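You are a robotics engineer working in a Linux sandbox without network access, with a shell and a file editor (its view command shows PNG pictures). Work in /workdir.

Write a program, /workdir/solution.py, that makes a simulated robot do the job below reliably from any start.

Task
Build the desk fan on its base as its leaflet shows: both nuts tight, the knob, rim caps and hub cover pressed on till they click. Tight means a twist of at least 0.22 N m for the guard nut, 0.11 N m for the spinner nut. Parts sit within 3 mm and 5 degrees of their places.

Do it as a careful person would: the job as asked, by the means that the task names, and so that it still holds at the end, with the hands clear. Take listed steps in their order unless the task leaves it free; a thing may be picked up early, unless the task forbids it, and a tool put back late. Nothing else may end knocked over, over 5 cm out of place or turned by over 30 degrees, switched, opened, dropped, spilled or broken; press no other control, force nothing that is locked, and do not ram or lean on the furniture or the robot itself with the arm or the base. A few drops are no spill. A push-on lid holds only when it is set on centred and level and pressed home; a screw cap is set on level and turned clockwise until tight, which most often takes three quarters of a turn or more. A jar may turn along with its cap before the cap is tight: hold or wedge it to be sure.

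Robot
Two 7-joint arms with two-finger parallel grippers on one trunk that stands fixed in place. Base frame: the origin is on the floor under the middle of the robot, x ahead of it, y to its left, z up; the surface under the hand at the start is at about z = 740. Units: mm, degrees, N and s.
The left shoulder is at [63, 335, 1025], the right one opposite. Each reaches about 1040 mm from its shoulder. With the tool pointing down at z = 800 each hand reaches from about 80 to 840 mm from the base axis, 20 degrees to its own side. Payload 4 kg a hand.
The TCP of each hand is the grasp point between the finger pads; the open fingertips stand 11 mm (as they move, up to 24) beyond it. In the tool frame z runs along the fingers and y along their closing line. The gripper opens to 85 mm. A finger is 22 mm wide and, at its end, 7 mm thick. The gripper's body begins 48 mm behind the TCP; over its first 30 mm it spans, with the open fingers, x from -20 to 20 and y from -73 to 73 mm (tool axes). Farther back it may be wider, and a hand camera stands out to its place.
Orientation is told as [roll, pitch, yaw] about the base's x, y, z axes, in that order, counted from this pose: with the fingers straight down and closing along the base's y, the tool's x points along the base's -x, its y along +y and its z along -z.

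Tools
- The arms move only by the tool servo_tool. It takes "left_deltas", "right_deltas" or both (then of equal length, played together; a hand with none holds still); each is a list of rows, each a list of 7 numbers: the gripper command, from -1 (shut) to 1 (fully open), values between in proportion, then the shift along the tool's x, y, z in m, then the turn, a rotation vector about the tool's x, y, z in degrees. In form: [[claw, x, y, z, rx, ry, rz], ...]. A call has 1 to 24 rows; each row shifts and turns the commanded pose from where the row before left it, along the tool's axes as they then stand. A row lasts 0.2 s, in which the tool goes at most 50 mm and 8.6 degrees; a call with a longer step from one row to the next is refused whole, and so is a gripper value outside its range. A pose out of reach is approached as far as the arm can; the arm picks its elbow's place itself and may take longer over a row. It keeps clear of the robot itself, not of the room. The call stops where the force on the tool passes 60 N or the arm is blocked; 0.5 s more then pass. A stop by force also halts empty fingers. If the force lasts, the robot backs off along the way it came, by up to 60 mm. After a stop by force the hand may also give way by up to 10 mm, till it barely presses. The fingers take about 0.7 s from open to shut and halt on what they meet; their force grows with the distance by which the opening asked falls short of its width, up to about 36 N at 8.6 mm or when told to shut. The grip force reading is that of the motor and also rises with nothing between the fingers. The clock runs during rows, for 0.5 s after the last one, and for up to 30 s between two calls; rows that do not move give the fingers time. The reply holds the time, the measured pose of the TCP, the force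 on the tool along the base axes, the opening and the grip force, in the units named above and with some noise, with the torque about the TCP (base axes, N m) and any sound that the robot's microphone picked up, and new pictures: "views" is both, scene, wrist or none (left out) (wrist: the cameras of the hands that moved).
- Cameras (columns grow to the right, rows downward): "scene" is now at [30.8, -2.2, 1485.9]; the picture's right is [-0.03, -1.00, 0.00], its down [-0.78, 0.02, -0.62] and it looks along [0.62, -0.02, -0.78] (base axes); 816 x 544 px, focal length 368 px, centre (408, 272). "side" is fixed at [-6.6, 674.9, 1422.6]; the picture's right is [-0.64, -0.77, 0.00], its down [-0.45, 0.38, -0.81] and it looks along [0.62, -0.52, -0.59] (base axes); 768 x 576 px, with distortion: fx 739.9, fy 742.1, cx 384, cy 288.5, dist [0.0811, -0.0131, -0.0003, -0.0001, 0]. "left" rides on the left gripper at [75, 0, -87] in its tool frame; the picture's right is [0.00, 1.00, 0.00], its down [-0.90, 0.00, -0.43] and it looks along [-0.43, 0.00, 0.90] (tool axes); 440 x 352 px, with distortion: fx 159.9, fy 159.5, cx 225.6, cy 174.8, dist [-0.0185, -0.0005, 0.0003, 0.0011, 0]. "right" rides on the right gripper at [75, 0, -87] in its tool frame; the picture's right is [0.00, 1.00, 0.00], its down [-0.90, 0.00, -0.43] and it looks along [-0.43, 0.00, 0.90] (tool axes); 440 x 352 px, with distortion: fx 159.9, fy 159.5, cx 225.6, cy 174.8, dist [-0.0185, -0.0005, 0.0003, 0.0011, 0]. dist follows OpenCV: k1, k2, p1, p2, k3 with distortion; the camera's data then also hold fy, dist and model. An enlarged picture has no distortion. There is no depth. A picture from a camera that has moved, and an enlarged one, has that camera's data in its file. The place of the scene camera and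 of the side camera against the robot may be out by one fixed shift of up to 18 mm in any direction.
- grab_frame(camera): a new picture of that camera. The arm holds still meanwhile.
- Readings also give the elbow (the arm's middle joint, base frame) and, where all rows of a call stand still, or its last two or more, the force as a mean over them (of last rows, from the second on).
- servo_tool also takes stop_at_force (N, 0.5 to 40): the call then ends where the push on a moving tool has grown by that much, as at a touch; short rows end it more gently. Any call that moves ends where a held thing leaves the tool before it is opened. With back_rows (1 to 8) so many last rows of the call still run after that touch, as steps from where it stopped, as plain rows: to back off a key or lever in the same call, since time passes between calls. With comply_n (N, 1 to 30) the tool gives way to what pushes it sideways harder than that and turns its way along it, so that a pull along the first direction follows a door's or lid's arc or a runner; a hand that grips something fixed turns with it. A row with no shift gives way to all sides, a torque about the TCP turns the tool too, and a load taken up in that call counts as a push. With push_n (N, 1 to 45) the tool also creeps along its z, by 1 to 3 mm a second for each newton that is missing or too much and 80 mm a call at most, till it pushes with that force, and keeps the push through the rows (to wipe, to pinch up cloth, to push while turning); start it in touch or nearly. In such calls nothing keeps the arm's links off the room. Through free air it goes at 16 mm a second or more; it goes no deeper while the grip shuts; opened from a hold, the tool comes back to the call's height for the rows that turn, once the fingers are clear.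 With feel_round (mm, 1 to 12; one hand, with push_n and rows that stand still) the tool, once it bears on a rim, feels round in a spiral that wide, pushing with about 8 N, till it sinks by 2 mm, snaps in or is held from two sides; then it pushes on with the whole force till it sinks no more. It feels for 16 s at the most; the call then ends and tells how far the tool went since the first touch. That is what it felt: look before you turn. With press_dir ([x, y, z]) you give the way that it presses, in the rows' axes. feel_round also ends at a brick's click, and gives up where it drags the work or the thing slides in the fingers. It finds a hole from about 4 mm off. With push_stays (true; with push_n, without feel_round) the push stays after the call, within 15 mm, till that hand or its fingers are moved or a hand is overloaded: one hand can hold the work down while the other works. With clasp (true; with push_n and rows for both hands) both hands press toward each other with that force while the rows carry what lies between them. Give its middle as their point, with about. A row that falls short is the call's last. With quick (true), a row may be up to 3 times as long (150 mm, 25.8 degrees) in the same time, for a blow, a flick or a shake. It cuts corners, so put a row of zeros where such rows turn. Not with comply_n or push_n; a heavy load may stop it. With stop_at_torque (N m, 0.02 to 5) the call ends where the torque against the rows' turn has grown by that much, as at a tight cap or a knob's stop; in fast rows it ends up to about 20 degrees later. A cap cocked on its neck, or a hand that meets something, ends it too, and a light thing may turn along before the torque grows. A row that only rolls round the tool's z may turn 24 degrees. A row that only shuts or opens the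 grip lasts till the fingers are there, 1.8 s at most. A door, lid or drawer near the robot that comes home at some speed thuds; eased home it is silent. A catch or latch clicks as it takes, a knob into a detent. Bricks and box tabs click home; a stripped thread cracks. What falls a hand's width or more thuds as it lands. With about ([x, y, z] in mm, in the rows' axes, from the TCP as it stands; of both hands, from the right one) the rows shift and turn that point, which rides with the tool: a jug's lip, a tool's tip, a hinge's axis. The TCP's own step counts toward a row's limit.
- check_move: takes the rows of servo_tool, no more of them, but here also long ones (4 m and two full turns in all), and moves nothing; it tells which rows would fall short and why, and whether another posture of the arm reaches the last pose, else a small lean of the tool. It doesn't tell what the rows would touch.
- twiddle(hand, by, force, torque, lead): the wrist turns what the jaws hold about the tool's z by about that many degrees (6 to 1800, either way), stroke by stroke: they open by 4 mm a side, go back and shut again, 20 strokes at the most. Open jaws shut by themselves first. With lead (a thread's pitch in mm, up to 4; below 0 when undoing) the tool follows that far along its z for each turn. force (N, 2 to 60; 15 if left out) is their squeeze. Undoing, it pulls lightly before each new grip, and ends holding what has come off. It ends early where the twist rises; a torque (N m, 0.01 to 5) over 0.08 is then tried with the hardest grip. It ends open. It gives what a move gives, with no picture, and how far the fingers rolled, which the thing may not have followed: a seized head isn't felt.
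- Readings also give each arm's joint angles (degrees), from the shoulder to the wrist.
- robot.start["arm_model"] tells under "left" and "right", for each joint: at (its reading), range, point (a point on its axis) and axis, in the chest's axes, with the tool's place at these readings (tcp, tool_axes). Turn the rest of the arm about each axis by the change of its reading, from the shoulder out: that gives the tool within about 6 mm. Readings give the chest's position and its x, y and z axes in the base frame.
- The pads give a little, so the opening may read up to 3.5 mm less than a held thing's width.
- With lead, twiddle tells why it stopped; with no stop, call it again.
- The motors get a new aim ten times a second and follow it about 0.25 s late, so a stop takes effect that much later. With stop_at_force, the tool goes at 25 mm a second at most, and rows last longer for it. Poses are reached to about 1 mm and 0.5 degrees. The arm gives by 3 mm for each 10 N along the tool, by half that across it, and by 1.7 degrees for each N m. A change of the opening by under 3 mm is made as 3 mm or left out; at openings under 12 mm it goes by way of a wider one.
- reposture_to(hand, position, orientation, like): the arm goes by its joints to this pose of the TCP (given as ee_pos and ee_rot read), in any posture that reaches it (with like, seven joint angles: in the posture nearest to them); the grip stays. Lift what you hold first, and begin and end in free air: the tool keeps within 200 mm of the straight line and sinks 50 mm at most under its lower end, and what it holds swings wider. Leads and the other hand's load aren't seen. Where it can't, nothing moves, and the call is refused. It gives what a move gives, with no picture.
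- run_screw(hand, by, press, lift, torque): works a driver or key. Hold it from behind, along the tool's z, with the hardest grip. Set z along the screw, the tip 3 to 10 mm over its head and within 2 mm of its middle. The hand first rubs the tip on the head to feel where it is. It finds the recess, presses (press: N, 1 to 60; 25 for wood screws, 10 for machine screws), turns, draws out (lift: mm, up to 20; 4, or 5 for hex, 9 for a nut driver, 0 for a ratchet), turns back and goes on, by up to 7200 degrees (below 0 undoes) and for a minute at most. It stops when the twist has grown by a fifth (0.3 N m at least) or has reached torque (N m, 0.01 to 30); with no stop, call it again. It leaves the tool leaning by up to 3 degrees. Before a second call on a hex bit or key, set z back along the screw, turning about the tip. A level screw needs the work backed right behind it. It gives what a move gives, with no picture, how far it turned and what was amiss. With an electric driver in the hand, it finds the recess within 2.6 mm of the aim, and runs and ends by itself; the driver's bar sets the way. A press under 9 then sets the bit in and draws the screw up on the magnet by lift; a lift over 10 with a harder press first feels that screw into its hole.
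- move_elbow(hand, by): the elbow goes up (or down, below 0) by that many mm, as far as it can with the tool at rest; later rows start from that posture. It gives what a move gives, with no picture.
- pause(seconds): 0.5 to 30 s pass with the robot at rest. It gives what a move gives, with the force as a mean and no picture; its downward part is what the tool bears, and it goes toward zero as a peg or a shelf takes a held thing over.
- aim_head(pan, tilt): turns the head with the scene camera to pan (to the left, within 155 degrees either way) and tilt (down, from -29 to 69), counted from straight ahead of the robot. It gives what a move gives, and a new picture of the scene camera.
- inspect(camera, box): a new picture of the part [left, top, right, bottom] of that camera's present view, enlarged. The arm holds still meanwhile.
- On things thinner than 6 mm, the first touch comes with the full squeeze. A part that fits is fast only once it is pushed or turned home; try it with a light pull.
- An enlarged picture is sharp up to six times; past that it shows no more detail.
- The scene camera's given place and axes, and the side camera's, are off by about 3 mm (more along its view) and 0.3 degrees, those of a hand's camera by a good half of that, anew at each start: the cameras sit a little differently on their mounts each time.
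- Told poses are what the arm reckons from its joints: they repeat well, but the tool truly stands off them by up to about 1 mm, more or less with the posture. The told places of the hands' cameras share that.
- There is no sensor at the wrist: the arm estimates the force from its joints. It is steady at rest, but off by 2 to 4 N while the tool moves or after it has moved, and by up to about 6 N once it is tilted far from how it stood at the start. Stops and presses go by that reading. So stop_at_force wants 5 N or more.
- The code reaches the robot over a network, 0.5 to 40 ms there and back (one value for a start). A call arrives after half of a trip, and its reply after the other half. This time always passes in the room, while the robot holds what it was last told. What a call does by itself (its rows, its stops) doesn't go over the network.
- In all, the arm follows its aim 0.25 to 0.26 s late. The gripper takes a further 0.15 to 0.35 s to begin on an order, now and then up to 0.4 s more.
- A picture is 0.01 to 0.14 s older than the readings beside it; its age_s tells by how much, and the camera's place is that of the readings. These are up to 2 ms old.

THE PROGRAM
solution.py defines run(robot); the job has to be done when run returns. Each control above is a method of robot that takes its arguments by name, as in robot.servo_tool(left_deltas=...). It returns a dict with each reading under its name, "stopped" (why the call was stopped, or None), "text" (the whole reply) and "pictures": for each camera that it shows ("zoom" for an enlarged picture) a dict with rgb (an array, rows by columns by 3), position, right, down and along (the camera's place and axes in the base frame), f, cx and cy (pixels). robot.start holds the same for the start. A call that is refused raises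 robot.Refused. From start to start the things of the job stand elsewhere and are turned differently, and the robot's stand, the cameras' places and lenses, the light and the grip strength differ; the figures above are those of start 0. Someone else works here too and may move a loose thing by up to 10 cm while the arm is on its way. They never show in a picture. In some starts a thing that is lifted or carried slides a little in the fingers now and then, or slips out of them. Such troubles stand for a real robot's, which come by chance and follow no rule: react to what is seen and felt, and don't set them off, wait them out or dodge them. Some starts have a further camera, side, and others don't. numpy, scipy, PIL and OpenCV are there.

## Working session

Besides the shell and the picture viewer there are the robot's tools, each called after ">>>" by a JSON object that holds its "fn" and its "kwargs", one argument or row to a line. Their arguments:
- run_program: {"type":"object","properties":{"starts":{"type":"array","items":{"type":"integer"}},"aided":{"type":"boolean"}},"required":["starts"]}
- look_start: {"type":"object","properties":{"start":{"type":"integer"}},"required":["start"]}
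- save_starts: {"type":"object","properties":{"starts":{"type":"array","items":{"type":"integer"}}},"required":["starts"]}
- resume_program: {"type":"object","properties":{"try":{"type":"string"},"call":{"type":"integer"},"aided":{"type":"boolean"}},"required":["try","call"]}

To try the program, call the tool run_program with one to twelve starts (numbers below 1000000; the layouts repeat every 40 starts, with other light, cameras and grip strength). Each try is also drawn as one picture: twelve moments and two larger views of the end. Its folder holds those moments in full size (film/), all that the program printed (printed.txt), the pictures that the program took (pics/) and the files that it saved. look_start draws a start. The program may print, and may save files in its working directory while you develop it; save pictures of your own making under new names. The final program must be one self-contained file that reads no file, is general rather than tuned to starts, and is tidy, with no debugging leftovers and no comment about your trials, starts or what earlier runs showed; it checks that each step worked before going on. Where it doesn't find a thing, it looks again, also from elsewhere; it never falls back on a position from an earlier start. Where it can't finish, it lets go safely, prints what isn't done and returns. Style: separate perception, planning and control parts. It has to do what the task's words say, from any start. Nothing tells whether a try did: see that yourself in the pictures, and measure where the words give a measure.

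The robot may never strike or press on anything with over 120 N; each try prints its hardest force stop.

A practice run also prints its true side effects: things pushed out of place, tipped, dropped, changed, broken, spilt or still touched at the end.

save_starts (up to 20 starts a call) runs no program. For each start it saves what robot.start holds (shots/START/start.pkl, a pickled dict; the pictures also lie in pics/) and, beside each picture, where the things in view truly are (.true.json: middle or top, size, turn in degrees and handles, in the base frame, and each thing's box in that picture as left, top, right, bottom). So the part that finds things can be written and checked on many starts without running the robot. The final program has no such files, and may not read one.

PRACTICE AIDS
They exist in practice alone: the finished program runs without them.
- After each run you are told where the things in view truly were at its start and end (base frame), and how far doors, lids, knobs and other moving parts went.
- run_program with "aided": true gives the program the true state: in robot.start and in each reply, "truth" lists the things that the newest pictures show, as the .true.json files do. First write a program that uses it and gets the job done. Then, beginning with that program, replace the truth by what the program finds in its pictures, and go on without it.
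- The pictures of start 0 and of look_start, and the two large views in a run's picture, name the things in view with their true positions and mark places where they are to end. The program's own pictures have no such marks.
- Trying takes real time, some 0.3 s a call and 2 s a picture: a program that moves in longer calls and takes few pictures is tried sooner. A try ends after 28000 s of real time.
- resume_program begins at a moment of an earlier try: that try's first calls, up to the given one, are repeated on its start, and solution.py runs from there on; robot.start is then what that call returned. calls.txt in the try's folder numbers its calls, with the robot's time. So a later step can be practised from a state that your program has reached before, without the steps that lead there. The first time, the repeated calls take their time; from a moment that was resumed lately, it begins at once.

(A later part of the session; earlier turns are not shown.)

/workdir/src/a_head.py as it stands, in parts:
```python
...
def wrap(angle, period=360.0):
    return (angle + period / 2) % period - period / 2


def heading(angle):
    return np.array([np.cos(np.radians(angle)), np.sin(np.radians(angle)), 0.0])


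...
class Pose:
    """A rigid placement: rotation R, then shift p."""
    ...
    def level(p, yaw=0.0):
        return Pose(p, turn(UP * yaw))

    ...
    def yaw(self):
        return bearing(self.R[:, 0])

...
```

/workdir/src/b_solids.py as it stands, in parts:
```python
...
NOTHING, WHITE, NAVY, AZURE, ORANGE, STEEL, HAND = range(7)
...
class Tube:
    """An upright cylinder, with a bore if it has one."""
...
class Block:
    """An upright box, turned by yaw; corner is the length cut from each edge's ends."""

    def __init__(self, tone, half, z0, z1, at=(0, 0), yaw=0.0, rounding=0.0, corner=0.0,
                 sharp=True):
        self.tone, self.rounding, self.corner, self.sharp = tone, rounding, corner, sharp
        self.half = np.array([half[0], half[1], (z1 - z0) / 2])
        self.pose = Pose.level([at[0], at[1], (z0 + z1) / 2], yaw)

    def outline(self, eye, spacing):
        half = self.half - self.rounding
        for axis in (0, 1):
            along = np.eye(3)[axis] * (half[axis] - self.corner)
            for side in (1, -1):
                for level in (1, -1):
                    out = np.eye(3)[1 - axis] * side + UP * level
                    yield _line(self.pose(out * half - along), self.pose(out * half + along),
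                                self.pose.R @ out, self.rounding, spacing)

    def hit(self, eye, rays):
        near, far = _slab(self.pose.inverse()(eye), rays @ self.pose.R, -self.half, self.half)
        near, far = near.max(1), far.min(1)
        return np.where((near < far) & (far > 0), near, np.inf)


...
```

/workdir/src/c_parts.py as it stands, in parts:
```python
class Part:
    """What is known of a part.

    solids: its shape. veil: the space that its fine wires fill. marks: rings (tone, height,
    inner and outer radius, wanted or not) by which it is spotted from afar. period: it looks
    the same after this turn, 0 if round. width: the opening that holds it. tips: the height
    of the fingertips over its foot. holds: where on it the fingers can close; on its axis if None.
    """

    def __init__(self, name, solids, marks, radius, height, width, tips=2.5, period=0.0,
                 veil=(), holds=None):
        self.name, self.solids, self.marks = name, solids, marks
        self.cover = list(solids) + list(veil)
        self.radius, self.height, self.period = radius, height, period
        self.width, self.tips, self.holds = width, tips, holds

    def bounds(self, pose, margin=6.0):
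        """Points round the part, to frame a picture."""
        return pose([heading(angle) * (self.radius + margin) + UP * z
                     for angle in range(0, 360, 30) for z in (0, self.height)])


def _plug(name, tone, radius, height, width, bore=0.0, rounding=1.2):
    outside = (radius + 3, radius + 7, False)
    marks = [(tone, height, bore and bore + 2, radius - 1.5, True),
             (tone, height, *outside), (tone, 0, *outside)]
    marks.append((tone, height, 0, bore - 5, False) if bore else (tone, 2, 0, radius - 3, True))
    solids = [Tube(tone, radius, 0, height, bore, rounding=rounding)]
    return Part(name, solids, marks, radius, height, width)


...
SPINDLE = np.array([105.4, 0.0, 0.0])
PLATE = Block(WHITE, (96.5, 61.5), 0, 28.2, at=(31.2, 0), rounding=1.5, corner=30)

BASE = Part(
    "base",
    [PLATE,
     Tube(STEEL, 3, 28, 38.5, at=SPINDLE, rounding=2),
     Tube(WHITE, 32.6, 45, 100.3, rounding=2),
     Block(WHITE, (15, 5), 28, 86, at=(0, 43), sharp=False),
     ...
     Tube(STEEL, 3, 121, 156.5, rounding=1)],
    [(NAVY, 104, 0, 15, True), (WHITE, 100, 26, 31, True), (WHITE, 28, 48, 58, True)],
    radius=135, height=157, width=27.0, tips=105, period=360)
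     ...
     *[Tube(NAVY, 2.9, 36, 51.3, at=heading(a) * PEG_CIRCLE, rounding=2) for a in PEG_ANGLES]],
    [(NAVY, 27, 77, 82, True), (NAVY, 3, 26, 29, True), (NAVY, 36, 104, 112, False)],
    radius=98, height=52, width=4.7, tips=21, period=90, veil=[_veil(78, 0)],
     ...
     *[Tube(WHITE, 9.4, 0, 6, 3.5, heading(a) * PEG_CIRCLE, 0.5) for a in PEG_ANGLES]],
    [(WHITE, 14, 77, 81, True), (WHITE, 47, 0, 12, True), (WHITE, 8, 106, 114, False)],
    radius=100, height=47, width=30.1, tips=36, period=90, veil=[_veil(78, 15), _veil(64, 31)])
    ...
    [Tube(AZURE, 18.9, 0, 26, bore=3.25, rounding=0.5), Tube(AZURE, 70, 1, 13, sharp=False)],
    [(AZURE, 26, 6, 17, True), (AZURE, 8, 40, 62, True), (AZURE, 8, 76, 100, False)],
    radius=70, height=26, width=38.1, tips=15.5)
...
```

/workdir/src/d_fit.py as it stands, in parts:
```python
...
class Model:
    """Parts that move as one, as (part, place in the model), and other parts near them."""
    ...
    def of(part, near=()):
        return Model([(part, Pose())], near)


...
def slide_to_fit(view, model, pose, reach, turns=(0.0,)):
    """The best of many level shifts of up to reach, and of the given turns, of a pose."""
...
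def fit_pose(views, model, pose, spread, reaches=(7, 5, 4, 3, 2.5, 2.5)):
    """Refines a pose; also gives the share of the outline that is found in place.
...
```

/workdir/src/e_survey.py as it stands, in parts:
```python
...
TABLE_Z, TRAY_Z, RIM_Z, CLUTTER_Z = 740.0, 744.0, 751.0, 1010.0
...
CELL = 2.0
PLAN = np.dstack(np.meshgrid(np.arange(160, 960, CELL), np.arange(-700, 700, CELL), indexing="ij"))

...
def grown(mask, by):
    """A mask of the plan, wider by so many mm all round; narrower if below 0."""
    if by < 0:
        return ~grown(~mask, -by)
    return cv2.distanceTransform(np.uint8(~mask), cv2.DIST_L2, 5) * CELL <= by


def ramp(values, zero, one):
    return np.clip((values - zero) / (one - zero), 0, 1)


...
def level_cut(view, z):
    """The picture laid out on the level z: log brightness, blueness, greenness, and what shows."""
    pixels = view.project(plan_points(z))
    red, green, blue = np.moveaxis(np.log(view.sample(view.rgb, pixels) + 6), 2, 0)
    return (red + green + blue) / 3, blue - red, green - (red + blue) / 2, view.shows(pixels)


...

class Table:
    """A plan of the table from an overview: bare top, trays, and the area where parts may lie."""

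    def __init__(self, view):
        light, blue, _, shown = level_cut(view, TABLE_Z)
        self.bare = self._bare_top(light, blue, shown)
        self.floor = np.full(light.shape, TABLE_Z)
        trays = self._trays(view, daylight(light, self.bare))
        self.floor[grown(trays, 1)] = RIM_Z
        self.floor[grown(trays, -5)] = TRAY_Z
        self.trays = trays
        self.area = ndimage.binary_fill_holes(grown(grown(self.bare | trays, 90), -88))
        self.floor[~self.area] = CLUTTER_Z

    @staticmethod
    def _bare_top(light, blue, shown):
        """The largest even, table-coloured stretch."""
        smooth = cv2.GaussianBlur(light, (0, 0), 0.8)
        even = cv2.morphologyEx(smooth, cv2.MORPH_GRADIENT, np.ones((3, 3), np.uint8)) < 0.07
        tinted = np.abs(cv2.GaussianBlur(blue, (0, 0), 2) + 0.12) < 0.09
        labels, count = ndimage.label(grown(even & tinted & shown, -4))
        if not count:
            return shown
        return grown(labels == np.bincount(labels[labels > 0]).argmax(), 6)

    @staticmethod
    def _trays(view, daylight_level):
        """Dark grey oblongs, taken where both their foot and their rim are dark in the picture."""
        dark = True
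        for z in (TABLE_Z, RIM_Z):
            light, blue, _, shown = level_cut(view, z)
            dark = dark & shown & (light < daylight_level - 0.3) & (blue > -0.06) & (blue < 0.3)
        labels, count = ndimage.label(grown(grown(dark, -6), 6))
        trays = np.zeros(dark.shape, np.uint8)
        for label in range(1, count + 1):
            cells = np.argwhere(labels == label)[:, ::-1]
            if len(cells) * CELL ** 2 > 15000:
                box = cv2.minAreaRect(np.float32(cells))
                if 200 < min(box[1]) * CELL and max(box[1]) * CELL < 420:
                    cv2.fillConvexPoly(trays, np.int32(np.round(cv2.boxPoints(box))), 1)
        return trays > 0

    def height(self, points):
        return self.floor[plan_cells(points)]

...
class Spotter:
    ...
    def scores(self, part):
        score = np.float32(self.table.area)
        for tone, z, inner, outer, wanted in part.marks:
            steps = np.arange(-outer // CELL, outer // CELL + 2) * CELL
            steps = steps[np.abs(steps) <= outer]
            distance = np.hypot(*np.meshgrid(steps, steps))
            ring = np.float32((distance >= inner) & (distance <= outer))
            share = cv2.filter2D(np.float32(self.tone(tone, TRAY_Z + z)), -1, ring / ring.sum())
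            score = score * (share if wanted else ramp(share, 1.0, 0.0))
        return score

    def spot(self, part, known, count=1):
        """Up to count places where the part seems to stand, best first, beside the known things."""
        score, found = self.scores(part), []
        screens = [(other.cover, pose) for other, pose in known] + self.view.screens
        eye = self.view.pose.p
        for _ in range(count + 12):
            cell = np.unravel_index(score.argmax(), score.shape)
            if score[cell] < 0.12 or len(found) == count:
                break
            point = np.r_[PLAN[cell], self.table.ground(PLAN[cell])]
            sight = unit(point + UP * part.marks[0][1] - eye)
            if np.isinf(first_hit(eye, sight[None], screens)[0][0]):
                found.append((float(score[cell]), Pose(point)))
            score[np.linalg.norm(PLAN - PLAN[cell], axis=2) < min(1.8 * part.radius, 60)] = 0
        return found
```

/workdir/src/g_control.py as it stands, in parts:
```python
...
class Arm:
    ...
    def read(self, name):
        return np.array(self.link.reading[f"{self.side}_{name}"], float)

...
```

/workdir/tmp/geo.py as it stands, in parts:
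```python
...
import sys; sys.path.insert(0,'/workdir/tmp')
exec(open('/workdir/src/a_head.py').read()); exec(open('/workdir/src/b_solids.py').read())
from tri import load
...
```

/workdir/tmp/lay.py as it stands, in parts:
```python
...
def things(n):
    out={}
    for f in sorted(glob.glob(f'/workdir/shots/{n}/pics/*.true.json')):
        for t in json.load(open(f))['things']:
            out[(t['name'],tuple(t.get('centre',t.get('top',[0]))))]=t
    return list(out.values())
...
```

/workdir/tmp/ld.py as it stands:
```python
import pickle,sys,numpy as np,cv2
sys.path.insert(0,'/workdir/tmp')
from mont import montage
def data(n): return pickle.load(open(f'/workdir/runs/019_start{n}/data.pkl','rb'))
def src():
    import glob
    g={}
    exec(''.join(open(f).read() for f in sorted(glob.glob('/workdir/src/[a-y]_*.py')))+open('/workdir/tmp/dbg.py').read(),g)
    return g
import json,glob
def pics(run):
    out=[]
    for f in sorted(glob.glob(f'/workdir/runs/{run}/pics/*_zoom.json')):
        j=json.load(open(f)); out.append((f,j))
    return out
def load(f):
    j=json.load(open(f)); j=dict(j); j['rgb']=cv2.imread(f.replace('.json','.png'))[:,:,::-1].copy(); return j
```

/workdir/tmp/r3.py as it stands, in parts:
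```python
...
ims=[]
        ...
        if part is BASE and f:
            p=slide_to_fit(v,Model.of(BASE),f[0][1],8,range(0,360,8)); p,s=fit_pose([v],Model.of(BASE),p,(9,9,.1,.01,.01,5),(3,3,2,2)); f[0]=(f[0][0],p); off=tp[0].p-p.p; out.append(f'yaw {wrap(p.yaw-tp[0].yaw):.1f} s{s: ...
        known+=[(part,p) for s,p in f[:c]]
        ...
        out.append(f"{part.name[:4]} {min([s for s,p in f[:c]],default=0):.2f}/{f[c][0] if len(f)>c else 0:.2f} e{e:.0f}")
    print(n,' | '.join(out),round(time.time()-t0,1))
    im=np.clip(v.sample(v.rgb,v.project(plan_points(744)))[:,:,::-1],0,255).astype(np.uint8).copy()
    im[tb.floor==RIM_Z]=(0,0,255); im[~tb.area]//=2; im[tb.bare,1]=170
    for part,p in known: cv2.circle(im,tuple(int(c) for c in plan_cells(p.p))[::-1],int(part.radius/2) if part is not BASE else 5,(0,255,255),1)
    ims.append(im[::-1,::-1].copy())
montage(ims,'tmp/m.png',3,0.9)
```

View /workdir/tmp/m.png

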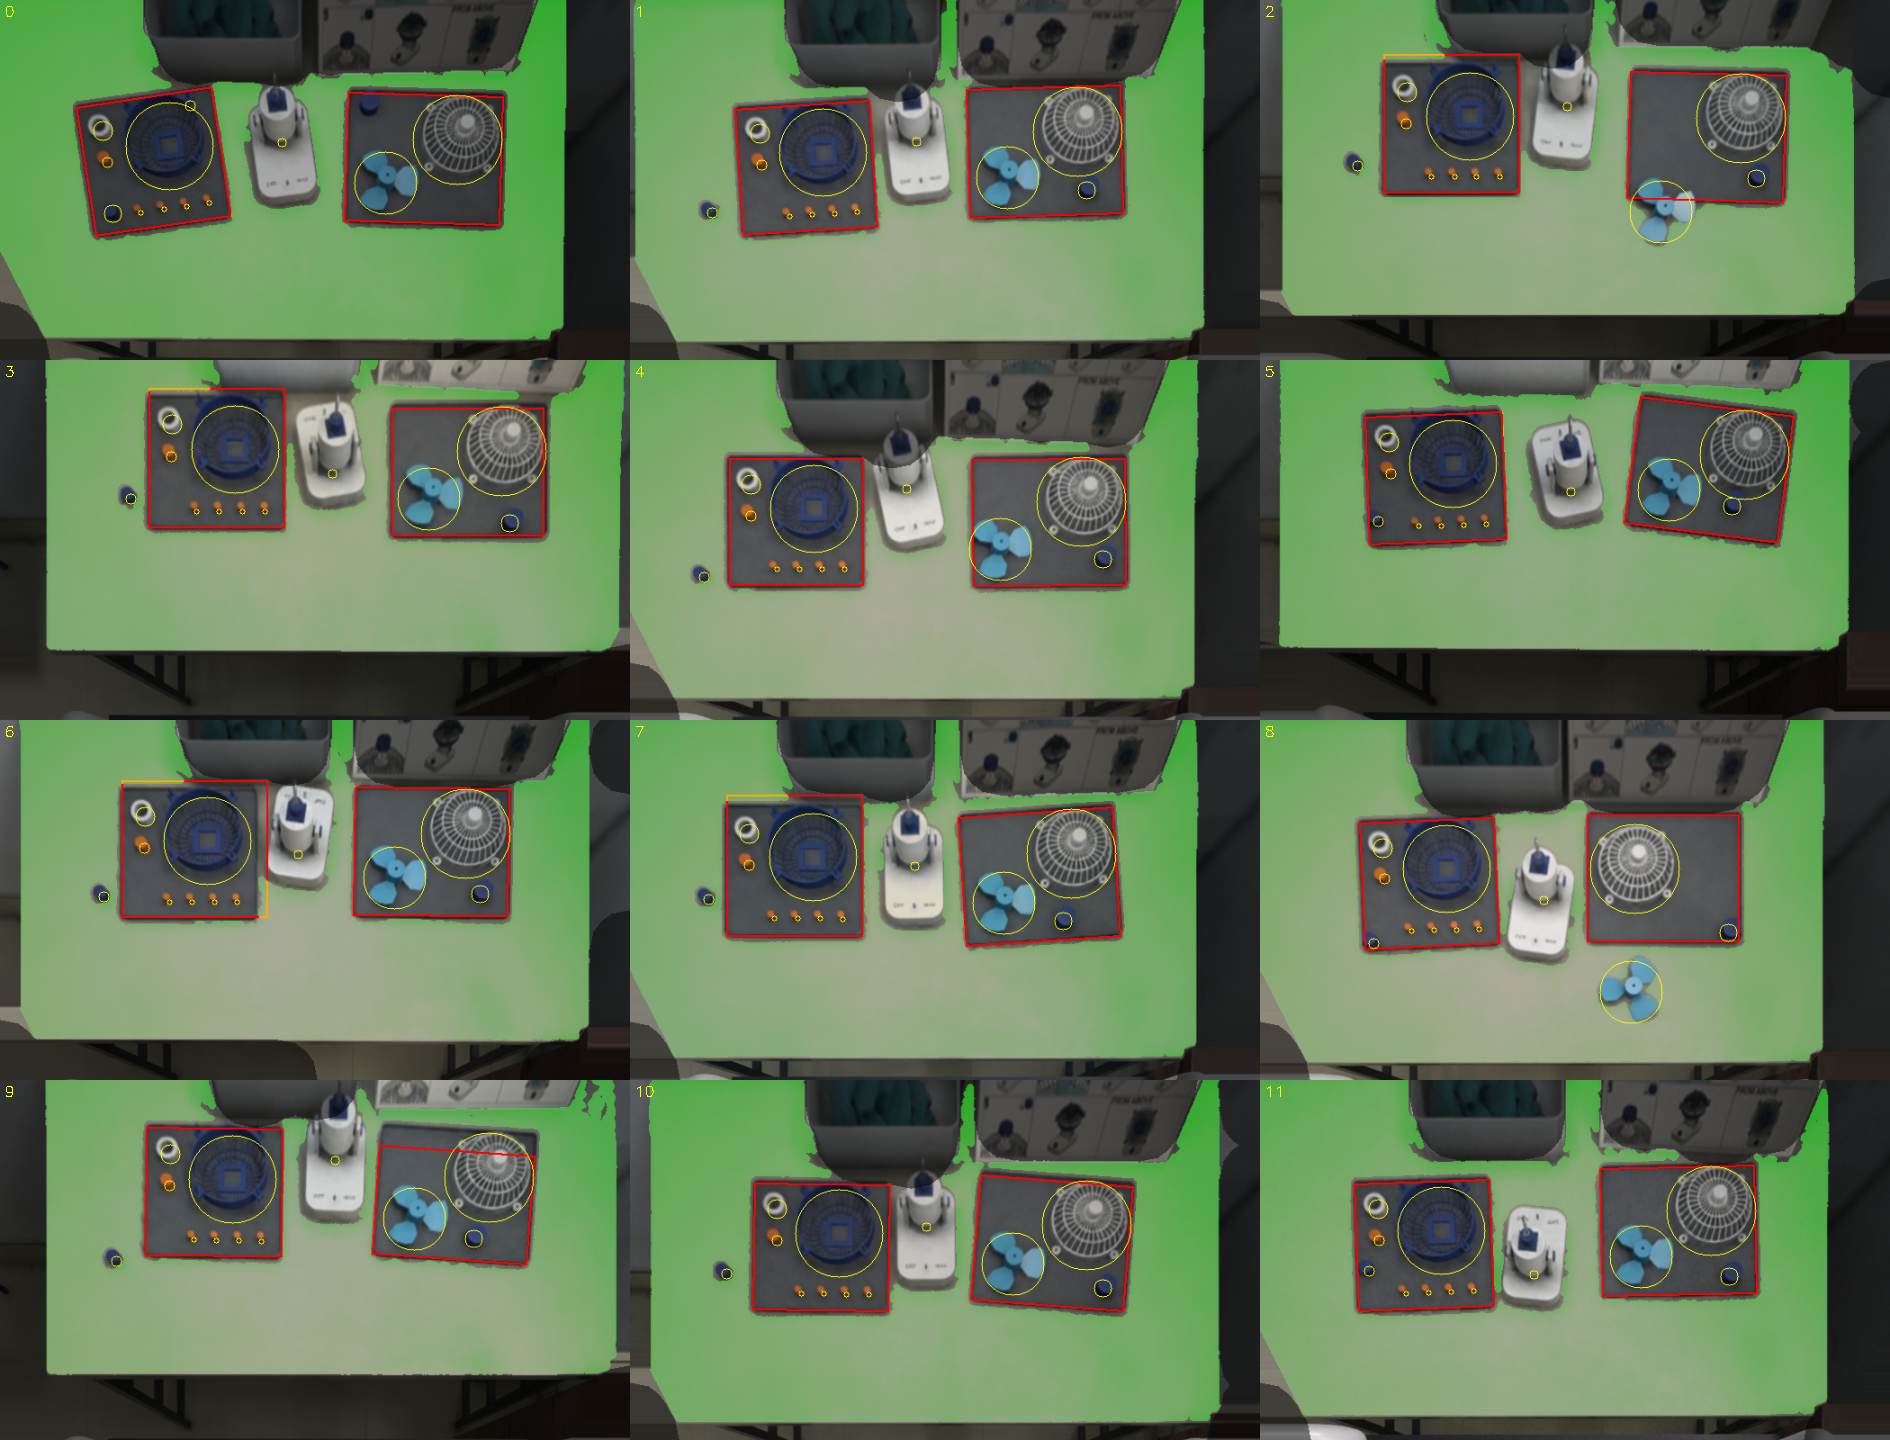

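```bash
cd /workdir && python3 - <<'EOF'
s=open('src/c_parts.py').read()
s=s.replace('''    outside = (radius + 3, radius + 7, False)
    marks = [(tone, height, bore and bore + 2, radius - 1.5, True),
             (tone, height, *outside), (tone, 0, *outside)]
    marks.append((tone, height, 0, bore - 5, False) if bore else (tone, 2, 0, radius - 3, True))
''','''    outside = (radius + 3, radius + 7, 0.8, 0.35)
    marks = [(tone, height, max(bore + 2, radius - 7), radius - 1.5, 0.45, 0.9),
             (tone, height, *outside), (tone, 0, *outside),
             (tone, height, 0, bore - 5, 0.9, 0.3) if bore else (tone, 2, 0, radius - 3, 0.45, 0.9)]
''')
s=s.replace("[(NAVY, 104, 0, 15, True), (WHITE, 100, 26, 31, True), (WHITE, 28, 48, 58, True)]","[(NAVY, 104, 0, 15, 0.3, 0.9), (WHITE, 100, 26, 31, 0.2, 0.9), (WHITE, 28, 48, 58, 0.2, 0.8)]")
s=s.replace("[(NAVY, 27, 77, 82, True), (NAVY, 3, 26, 29, True), (NAVY, 36, 104, 112, False)]","[(NAVY, 27, 77, 82, 0.4, 1), (NAVY, 3, 26, 29, 0.3, 1), (NAVY, 36, 104, 112, 0.9, 0.3)]")
s=s.replace("[(WHITE, 14, 77, 81, True), (WHITE, 47, 0, 12, True), (WHITE, 8, 106, 114, False)]","[(WHITE, 14, 77, 81, 0.3, 0.9), (WHITE, 47, 0, 12, 0.4, 1), (WHITE, 8, 106, 114, 0.7, 0.2)]")
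s=s.replace("[(AZURE, 26, 6, 17, True), (AZURE, 8, 40, 62, True), (AZURE, 8, 76, 100, False)]","[(AZURE, 26, 6, 17, 0.3, 1), (AZURE, 8, 40, 62, 0.15, 0.6), (AZURE, 8, 76, 100, 0.4, 0)]")
s=s.replace('''marks: rings (tone, height,
    inner and outer radius, wanted or not) by which it is spotted from afar. period: it looks
    the same after this turn, 0 if round. width: the opening that holds it. tips: the height
    of the fingertips over its foot. holds: where on it the fingers can close; on its axis if None.''','''marks: rings by which it is
    spotted from afar (tone, height, inner and outer radius, the share of that tone that rules
    the part out, the share that suits it). period: it looks the same after this turn, 0 if round.
    width: the opening that holds it. tips: the height of the fingertips over its foot.
    holds: where on it the fingers can close; on its axis if None.''')
s=s.replace('''PLATE = Block(WHITE, (96.5, 61.5), 0, 28.2, at=(31.2, 0), rounding=1.5, corner=30)
''','''PLATE_CORNERS = [(x, y) for x in (-35.3, 97.7) for y in (-31.5, 31.5)]
''')
s=s.replace('''    [PLATE,
''','''    [Block(WHITE, (96.5, 31.5), 0, 28.2, at=(31.2, 0), rounding=1.5),
     Block(WHITE, (66.5, 61.5), 0, 28.2, at=(31.2, 0), rounding=1.5),
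     *[Tube(WHITE, 30, 0, 28.2, at=corner, rounding=1.5) for corner in PLATE_CORNERS],
''')
open('src/c_parts.py','w').write(s)
s=open('src/b_solids.py').read()
s=s.replace('''"""An upright box, turned by yaw; corner is the length cut from each edge's ends."""

    def __init__(self, tone, half, z0, z1, at=(0, 0), yaw=0.0, rounding=0.0, corner=0.0,
                 sharp=True):
        self.tone, self.rounding, self.corner, self.sharp = tone, rounding, corner, sharp''','''"""An upright box, turned by yaw."""

    def __init__(self, tone, half, z0, z1, at=(0, 0), yaw=0.0, rounding=0.0, sharp=True):
        self.tone, self.rounding, self.sharp = tone, rounding, sharp''').replace("(half[axis] - self.corner)","half[axis]")
open('src/b_solids.py','w').write(s)
s=open('src/e_survey.py').read()
s=s.replace("for tone, z, inner, outer, wanted in part.marks:","for tone, z, inner, outer, worst, best in part.marks:").replace("score = score * (share if wanted else ramp(share, 1.0, 0.0))","score = score * ramp(share, worst, best) * (1 + 0.1 * np.sign(best - worst) * share)")
s=s.replace('''            steps = np.arange(-outer // CELL, outer // CELL + 2) * CELL
            steps = steps[np.abs(steps) <= outer]
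''','''            steps = CELL * np.arange(-(outer // CELL), outer // CELL + 1)
''')
s=s.replace("np.arange(160, 960, CELL)","np.arange(160, 1060, CELL)")
s=s.replace('''            if len(cells) * CELL ** 2 > 15000:
                box = cv2.minAreaRect(np.float32(cells))
                if 200 < min(box[1]) * CELL and max(box[1]) * CELL < 420:
                    cv2.fillConvexPoly(trays, np.int32(np.round(cv2.boxPoints(box))), 1)
''','''            if len(cells) * CELL ** 2 > 15000:
                box = cv2.minAreaRect(np.float32(cells))
                if 200 < min(box[1]) * CELL and max(box[1]) * CELL < 420:
                    cv2.fillConvexPoly(trays, np.int32(np.round(cv2.boxPoints(box))), 1)
        Table.dark = dark
''')
open('src/e_survey.py','w').write(s)
s=open('tmp/r3.py').read()
s=s.replace("p=slide_to_fit(v,Model.of(BASE),f[0][1],8,range(0,360,8)); p,s=fit_pose([v],Model.of(BASE),p,(9,9,.1,.01,.01,5),(3,3,2,2));","M=Model.of(BASE); p=slide_to_fit(v,M,f[0][1],8,range(0,360,5)); hy=[fit_pose([v],M,Pose.level(p.p,p.yaw+a),(9,9,.1,.01,.01,5),(3,3,2,2)) for a in (0,180)]; out.append(f'{hy[0][1]:.2f},{hy[1][1]:.2f}'); p,s=max(hy,key=lambda h:h[1]);")
s=s.replace("im[tb.floor==RIM_Z]=(0,0,255); im[~tb.area]//=2; im[tb.bare,1]=170","im[Table.dark,0]=170; im[tb.floor==RIM_Z]=(0,0,255); im[~tb.area]//=2")
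s=s.replace("ims.append(im[::-1,::-1].copy())\nmontage(ims,'tmp/m.png',3,0.9)","ims.append(im[::-1,::-1][30:330,70:640].copy())\nmontage([ims[i] for i in (0,2,3,6,7,9)],'tmp/m.png',3,1.1)")
open('tmp/r3.py','w').write(s)
EOF
OMP_NUM_THREADS=1 python3 tmp/r3.py
```

```text
0 0.86,0.70 | yaw 0.1 s0.86 off[-9. -9.] | base 1.03/0.00 e0 | pegg 1.20/0.00 e4 | dome 0.88/0.44 e5 | prop 1.10/0.17 e5 | hub  1.13/0.63 e2 | guar 1.07/0.00 e8 | knob 1.14/0.54 e8 | spin 1.14/0.28 e8 | rim  1.16/0.19 e6 1.4
1 0.86,0.73 | yaw -0.4 s0.86 off[-2.  9.] | base 1.16/0.00 e0 | pegg 1.20/0.00 e2 | dome 0.98/0.60 e5 | prop 1.09/0.18 e3 | hub  1.14/0.51 e5 | guar 1.07/0.54 e5 | knob 1.15/0.00 e8 | spin 1.14/0.22 e6 | rim  1.16/0.00 e6 1.3
2 0.86,0.61 | yaw 0.6 s0.86 off[-12.   5.] | base 1.07/0.00 e0 | pegg 1.21/0.00 e4 | dome 0.89/0.40 e6 | prop 0.64/0.00 e3 | hub  1.13/0.00 e7 | guar 1.07/0.29 e4 | knob 1.15/0.00 e8 | spin 1.14/0.28 e5 | rim  1.16/0.00 e6 1.4
3 0.77,0.53 | yaw -0.3 s0.77 off[-18.  13.] | base 0.94/0.00 e0 | pegg 1.19/0.00 e4 | dome 0.84/0.37 e8 | prop 1.11/0.17 e8 | hub  1.13/0.59 e7 | guar 1.07/0.20 e4 | knob 1.15/0.00 e6 | spin 1.14/0.30 e6 | rim  1.16/0.00 e6 1.3
4 0.90,0.63 | yaw 0.1 s0.90 off[-9. -7.] | base 1.05/0.00 e0 | pegg 1.21/0.00 e3 | dome 1.09/0.52 e3 | prop 1.08/0.00 e4 | hub  1.14/0.42 e4 | guar 1.07/0.00 e3 | knob 1.15/0.00 e7 | spin 1.14/0.26 e3 | rim  1.16/0.00 e4 1.3
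5 0.87,0.57 | yaw -0.2 s0.87 off[-16.  -0.] | base 0.90/0.00 e0 | pegg 1.21/0.00 e6 | dome 0.92/0.31 e5 | prop 1.10/0.21 e4 | hub  1.13/0.55 e4 | guar 1.08/0.14 e4 | knob 1.14/0.00 e6 | spin 1.14/0.24 e3 | rim  1.16/0.00 e3 1.3
6 0.82,0.60 | yaw -0.3 s0.82 off[ 2. -0.] | base 1.00/0.00 e0 | pegg 1.21/0.00 e3 | dome 0.87/0.42 e4 | prop 1.09/0.15 e5 | hub  1.13/0.00 e3 | guar 1.08/0.63 e1 | knob 1.15/0.00 e5 | spin 1.14/0.27 e3 | rim  1.16/0.00 e4 1.4
7 0.93,0.61 | yaw -0.1 s0.93 off[-10.  -4.] | base 1.22/0.00 e0 | pegg 1.17/0.00 e7 | dome 0.92/0.43 e5 | prop 1.11/0.16 e5 | hub  1.13/0.00 e4 | guar 1.08/0.39 e5 | knob 1.15/0.00 e6 | spin 1.14/0.15 e5 | rim  1.16/0.00 e4 1.4
8 0.91,0.52 | yaw -0.5 s0.91 off[ 4. -7.] | base 1.12/0.00 e0 | pegg 1.20/0.00 e4 | dome 0.97/0.74 e2 | prop 0.96/0.00 e6 | hub  1.14/0.39 e3 | guar 1.07/0.19 e3 | knob 1.14/0.00 e4 | spin 1.14/0.25 e2 | rim  1.16/0.00 e3 1.3
9 0.87,0.64 | yaw 0.2 s0.87 off[-7.  8.] | base 1.15/0.00 e0 | pegg 1.21/0.00 e3 | dome 0.88/0.29 e5 | prop 1.12/0.17 e5 | hub  1.13/0.00 e4 | guar 1.08/0.42 e4 | knob 1.15/0.00 e8 | spin 1.14/0.22 e3 | rim  1.16/0.00 e6 1.4
10 0.86,0.63 | yaw 0.4 s0.86 off[ 2. -1.] | base 1.11/0.00 e0 | pegg 1.21/0.00 e3 | dome 1.20/0.75 e3 | prop 1.07/0.14 e3 | hub  1.14/0.00 e3 | guar 1.07/0.65 e4 | knob 1.15/0.00 e7 | spin 1.14/0.24 e4 | rim  1.16/0.00 e5 1.4
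11 0.87,0.51 | yaw 0.0 s0.87 off[-12.  -2.] | base 1.00/0.00 e0 | pegg 1.21/0.00 e3 | dome 0.90/0.59 e6 | prop 1.08/0.15 e4 | hub  1.14/0.49 e3 | guar 1.07/0.19 e1 | knob 1.14/0.00 e3 | spin 1.14/0.26 e1 | rim  1.16/0.00 e4 1.3
```

View /workdir/tmp/m.png

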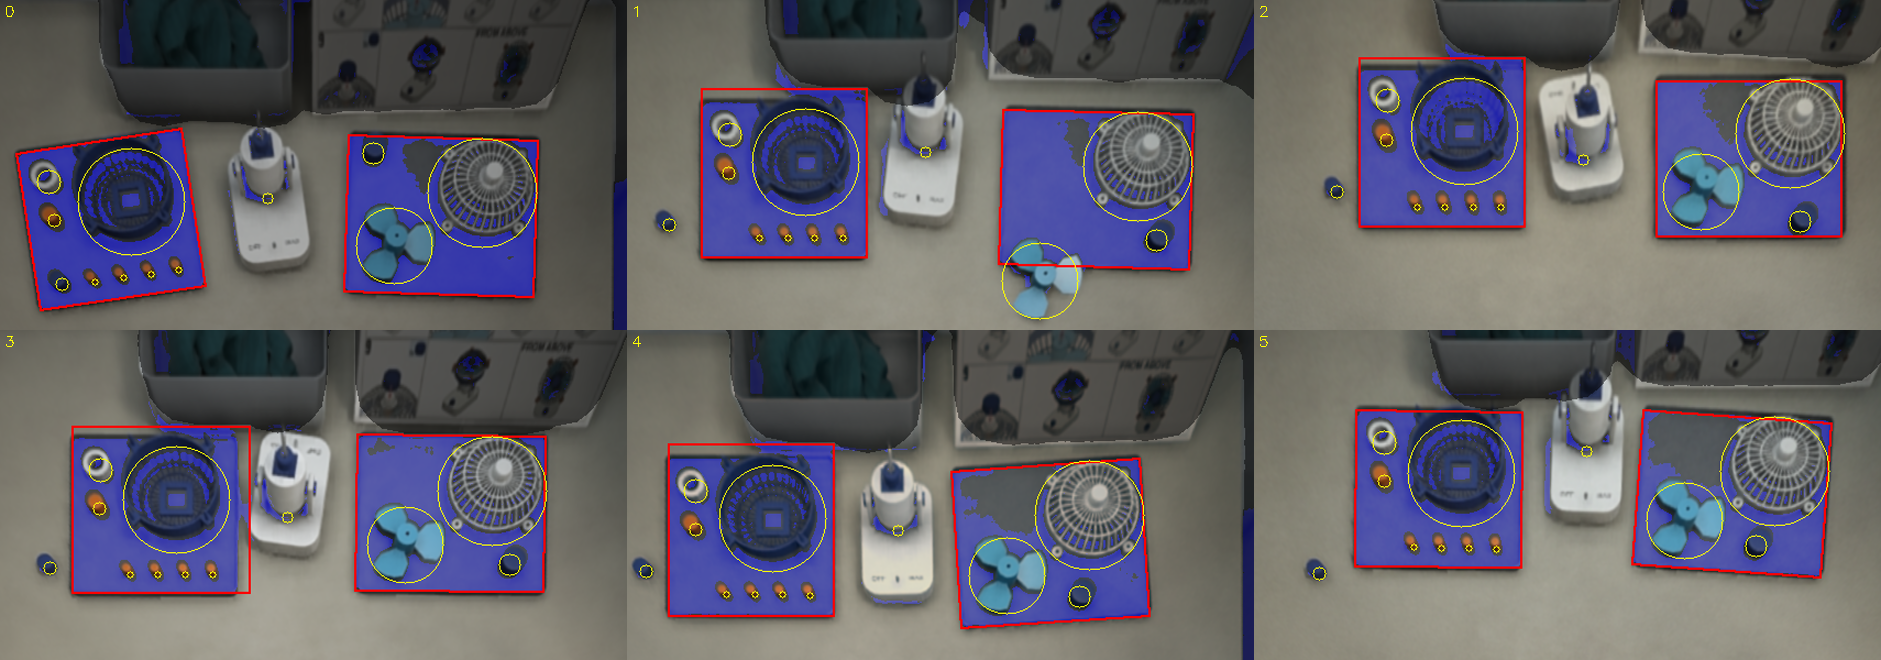

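```bash
cd /workdir
python3 - <<'EOF'
s=open('src/e_survey.py').read()
a=s.index("    @staticmethod\n    def _trays"); b=s.index("    def height(self")
s=s[:a]+'''    @staticmethod
    def _trays(view, daylight_level):
        """Dark grey oblongs, taken where both their foot and their rim are dark in the picture."""
        (foot, blue, _, shown), rim = level_cut(view, TABLE_Z), level_cut(view, RIM_Z)[0]
        light = np.maximum(foot, rim) - daylight_level
        dark = shown & (light < -0.25) & (blue > -0.06) & (blue < 0.3)
        labels, count = ndimage.label(grown(grown(dark, -8), 8))
        trays = np.zeros(dark.shape, bool)
        for label in range(1, count + 1):
            spots = np.float32(PLAN[labels == label])
            if len(spots) * CELL ** 2 > 15000:
                centre, size, angle = cv2.minAreaRect(spots)
                if 200 < min(size) and max(size) < 450:
                    trays |= _oblong(light, np.array(centre), size, angle)
        return trays

'''+s[b:]
s=s.replace('''class Table:
''','''def _oblong(light, centre, size, angle):
    """The cells of a dark oblong, with its rough sides moved onto the clearest edges."""
    best_score, best = -np.inf, None
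    rulers = [np.arange(-side / 2 - 20, side / 2 + 20) for side in size]
    for yaw in angle + np.arange(-4, 4.1, 0.5):
        axes = np.array([heading(yaw)[:2], heading(yaw + 90)[:2]])
        spots = (centre + np.dstack(np.meshgrid(*rulers, indexing="ij")) @ axes - PLAN[0, 0]) / CELL
        patch = cv2.remap(light, np.float32(spots[..., 1]), np.float32(spots[..., 0]),
                          cv2.INTER_LINEAR, borderMode=cv2.BORDER_REPLICATE)
        score, low, high = 0.0, [], []
        for ruler, lines in zip(rulers, (patch, patch.T)):
            rise = np.clip(lines[4:] - lines[:-4], -0.4, 0.4)[:, 30:-30].mean(1)
            low.append(ruler[2:62][rise[:60].argmin()])
            high.append(ruler[-62:-2][rise[-60:].argmax()])
            score += rise[-60:].max() - rise[:60].min()
        if score > best_score:
            best_score, best = score, (axes, low, high)
    axes, low, high = best
    local = (PLAN - centre) @ axes.T
    return ((local >= low) & (local <= high)).all(2)


class Table:
''')
s=s.replace("if score[cell] < 0.12 or","if score[cell] < 0.3 or")
open('src/e_survey.py','w').write(s)
s=open('tmp/r3.py').read()
s=s.replace("im[Table.dark,0]=170; ","")
s=s.replace("    print(n,' | '.join(out),round(time.time()-t0,1))","""    out=[]
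    lab,c=ndimage.label(tb.trays)
    for k in range(1,c+1):
        ce,sz,an=cv2.minAreaRect(np.float32(PLAN[lab==k])); T=min([t for t in things(n) if 'tray' in t['name']],key=lambda t:np.linalg.norm(np.array(t['centre'][:2])-ce))
        out.append(f"{np.array(ce)+off[:2]-T['centre'][:2]} {np.sort(sz)+1} {wrap(an-T['yaw'],90):.1f}")
    print(n,' | '.join(out),round(time.time()-t0,1))""")
open('tmp/r3.py','w').write(s)
EOF
OMP_NUM_THREADS=1 python3 tmp/r3.py; python3 - <<'EOF'
import pickle,numpy as np
np.set_printoptions(precision=1,suppress=True)
s=pickle.load(open('/workdir/shots/0/start.pkl','rb')); m=s['arm_model']['left']
print(s.keys()); print(m.keys()); print(np.array(m['point'])); print(m['tcp'],m['range'])
EOF
grep -h -i "twiddle\|rolled" runs/01[0-5]_start0/printed.txt | cut -c1-600 | head -5
```

```text
0 [0. 6.] [292. 306.] 0.4 | [-3. -3.] [292. 346.] -0.7 1.4
1 [-4.  1.] [286. 301.] 0.7 | [ 7. -2.] [302. 345.] 0.5 1.4
2 [-3. -4.] [289. 347.] -0.6 | [-4.  3.] [287. 303.] -0.5 1.4
dict_keys(['stopped', 'text', 'clock', 'left_ee_pos', 'left_ee_rot', 'left_wrist_force', 'left_wrist_torque', 'left_gripper_width', 'left_grip_force', 'left_joint angles', 'left_elbow', 'right_ee_pos', 'right_ee_rot', 'right_wrist_force', 'right_wrist_torque', 'right_gripper_width', 'right_grip_force', 'right_joint angles', 'right_elbow', 'chest position', 'chest axes', 'head pan, tilt', 'pictures', 'arm_model'])
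dict_keys(['at', 'range', 'point', 'axis', 'slides', 'tcp', 'tool_axes'])
[[  60.   330.  -128.4]
 [  62.7  334.7    0. ]
 [ 153.   290.5  184.9]
 [ 241.7  235.1  367.6]
 [ 433.3  299.1  315.9]
 [ 530.   334.3  290.8]
 [ 530.3  334.4  123.3]]
[530.5, 334.5, -18.7] [[-175.0, 175.0], [-126.0, 126.0], [-175.0, 175.0], [2.0, 145.0], [-175.0, 175.0], [-117.0, 117.0], [-175.0, 175.0]]
twiddle t 157.0 p [479.1  43.1 875.9] rot [-1.5 -0.6 90.1] F [ 0.6 -0.9  1.2] T [0.12 0.1  0.1 ] w 67.3 ['fingers rolled: 360.0', 'strokes: 4']
['stopped', 'text', 'clock', 'chest position', 'chest axes', 'head pan, tilt', 'fingers rolled', 'strokes', 'truth', 'pictures'] None
twiddle t 192.4 p [479.1  43.1 875.4] rot [-1.5 -0.4 89.9] F [ 0.6 -0.7  0.5] T [0.04 0.27 0.18] w 66.7 ['fingers rolled: 360.0', 'strokes: 4']
['stopped', 'text', 'clock', 'chest position', 'chest axes', 'head pan, tilt', 'fingers rolled', 'strokes', 'truth', 'pictures'] None
twiddle t 227.6 p [479.   42.7 874.3] rot [-1.7 -0.3 89.9] F [-0.1 -0.6  2.4] T [0.18 0.07 0.2 ] w 66.7 ['fingers rolled: 360.0', 'strokes: 4']Traceback (most recent call last):
  File "/workdir/tmp/r3.py", line 22, in <module>
    ce,sz,an=cv2.minAreaRect(np.float32(PLAN[lab==k])); T=min([t for t in things(n) if 'tray' in t['name']],key=lambda t:np.linalg.norm(np.array(t['centre'][:2])-ce))
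                                                          ~~~^^^^^^^^^^^^^^^^^^^^^^^^^^^^^^^^^^^^^^^^^^^^^^^^^^^^^^^^^^^^^^^^^^^^^^^^^^^^^^^^^^^^^^^^^^^^^^^^^^^^^^^^^
ValueError: min() iterable argument is empty
```

```bash
cd /workdir && python3 - <<'EOF'
import sys,collections; sys.path.insert(0,'tmp')
from lay import things
c=collections.defaultdict(list)
for n in range(40):
    for t in things(n):
        if t['name'] not in ('desk fan base','pegged fan guard','fan propeller','domed fan guard','guard nut','spinner nut','rim cap','hub cover','fan speed knob','teal t-shirt'): c[(t['name'],tuple(t['size']),tuple(t['foot_top_z']))].append(n)
for k,v in c.items(): print(k,v)
print(collections.Counter((t['name'],t['foot_top_z'][0]) for n in range(40) for t in things(n) if 'foot_top_z' in t and t['name'] in('pegged fan guard','domed fan guard','guard nut','spinner nut','rim cap','hub cover','fan speed knob')))
EOF
grep -h -A1 "^twiddle" runs/012_start0/printed.txt runs/013_start0/printed.txt runs/015_start0/printed.txt | cut -c1-420 | head
```

```text
('fan nuts tray', (300.0, 285.0, 11.0), (740.0, 751.0)) [0, 1, 2, 4, 5, 6, 7, 8, 9, 10, 11, 12, 13, 14, 15, 16, 17, 18, 19, 20, 21, 22, 23, 24, 25, 26, 27, 28, 29, 30, 31, 32, 33, 34, 35, 36, 37, 38, 39]
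('fan blade tray', (340.0, 285.0, 11.0), (740.0, 751.0)) [0, 1, 2, 4, 6, 7, 8, 9, 10, 11, 12, 14, 15, 16, 17, 18, 19, 21, 22, 23, 24, 25, 26, 27, 28, 29, 30, 31, 32, 33, 34, 35, 36, 37, 38, 39]
('laundry tub', (300.0, 214.0, 85.0), (740.0, 825.0)) [0]
('desk fan leaflet', (420.0, 193.0, 265.0), (740.0, 1005.0)) [4, 7, 10]
Counter({('rim cap', 744.0): 160, ('pegged fan guard', 744.0): 40, ('domed fan guard', 744.0): 40, ('guard nut', 744.0): 40, ('spinner nut', 744.0): 40, ('hub cover', 744.0): 39, ('fan speed knob', 740.0): 29, ('fan speed knob', 744.0): 11, ('hub cover', 745.0): 1})
twiddle t 364.8 p [479.7  44.1 872.7] rot [ -1.1   0.3 114.3] F [ 0.4 -1.3  0.7] T [0.23 0.18 0.02] w 66.7 ['fingers rolled: 270.0', 'strokes: 7']
None
--
twiddle t 359.4 p [478.7  43.5 872.1] rot [   1.3    0.7 -106.6] F [ 0.8 -0.9  1.3] T [0.16 0.25 0.18] w 66.7 ['fingers rolled: 375.0', 'strokes: 7', 'stopped: it turns too hard, or the strokes slip, at about 0.80 N m']
it turns too hard, or the strokes slip, at about 0.80 N m
```

```bash
cd /workdir && sed -i 's|np.arange(-side / 2 - 20, side / 2 + 20)|np.arange(-side / 2 - 10, side / 2 + 10)|; s|ruler\[2:62\]\[rise\[:60\]|ruler[2:52][rise[:50]|; s|ruler\[-62:-2\]\[rise\[-60:\]|ruler[-52:-2][rise[-50:]|; s|rise\[-60:\].max() - rise\[:60\].min()|rise[-50:].max() - rise[:50].min()|' src/e_survey.py && python3 - <<'EOF'
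s=open('/workdir/tmp/r3.py').read()
s=s.replace("for t in things(n) if 'tray' in t['name']],key","for t in things(n)+[dict(name='tray',centre=[0,0],yaw=0)] if 'tray' in t['name']],key")
open('/workdir/tmp/r3.py','w').write(s)
EOF
OMP_NUM_THREADS=1 python3 tmp/r3.py
```

```text
0 [0. 6.] [292. 306.] 0.4 | [-3. -3.] [292. 346.] -0.7 1.5
1 [-4.  1.] [286. 301.] 0.7 | [ 7. -2.] [302. 345.] 0.5 1.4
2 [-3. -4.] [289. 347.] -0.6 | [-4.  3.] [287. 303.] -0.5 1.4
3 [ 692. -328.] [293. 347.] 0.0 | [709. 231.] [291. 305.] 0.0 1.4
4 [-2. -3.] [289. 344.] 0.1 | [-3.  1.] [287. 299.] 0.0 1.5
5 [1. 4.] [289. 303.] -0.5 | [  19. -605.] [288. 342.] -10.3 1.5
6 [-1.  3.] [287. 303.] -0.5 | [ 4. -1.] [303. 344.] -0.5 1.6
7 [-2. -3.] [291. 344.] 0.3 | [-0.  4.] [287. 303.] 0.0 1.6
8 [-0.  3.] [287. 302.] 0.4 | [-1. -0.] [289. 341.] 0.0 1.5
9 [-3. -2.] [289. 346.] 0.2 | [-3.  3.] [289. 303.] 0.2 1.5
10 [-3.  2.] [288. 302.] 0.1 | [-2. -1.] [287. 342.] -0.4 1.5
11 [-1.  2.] [289. 302.] 0.0 | [ 1. -3.] [289. 345.] -0.1 1.5
```

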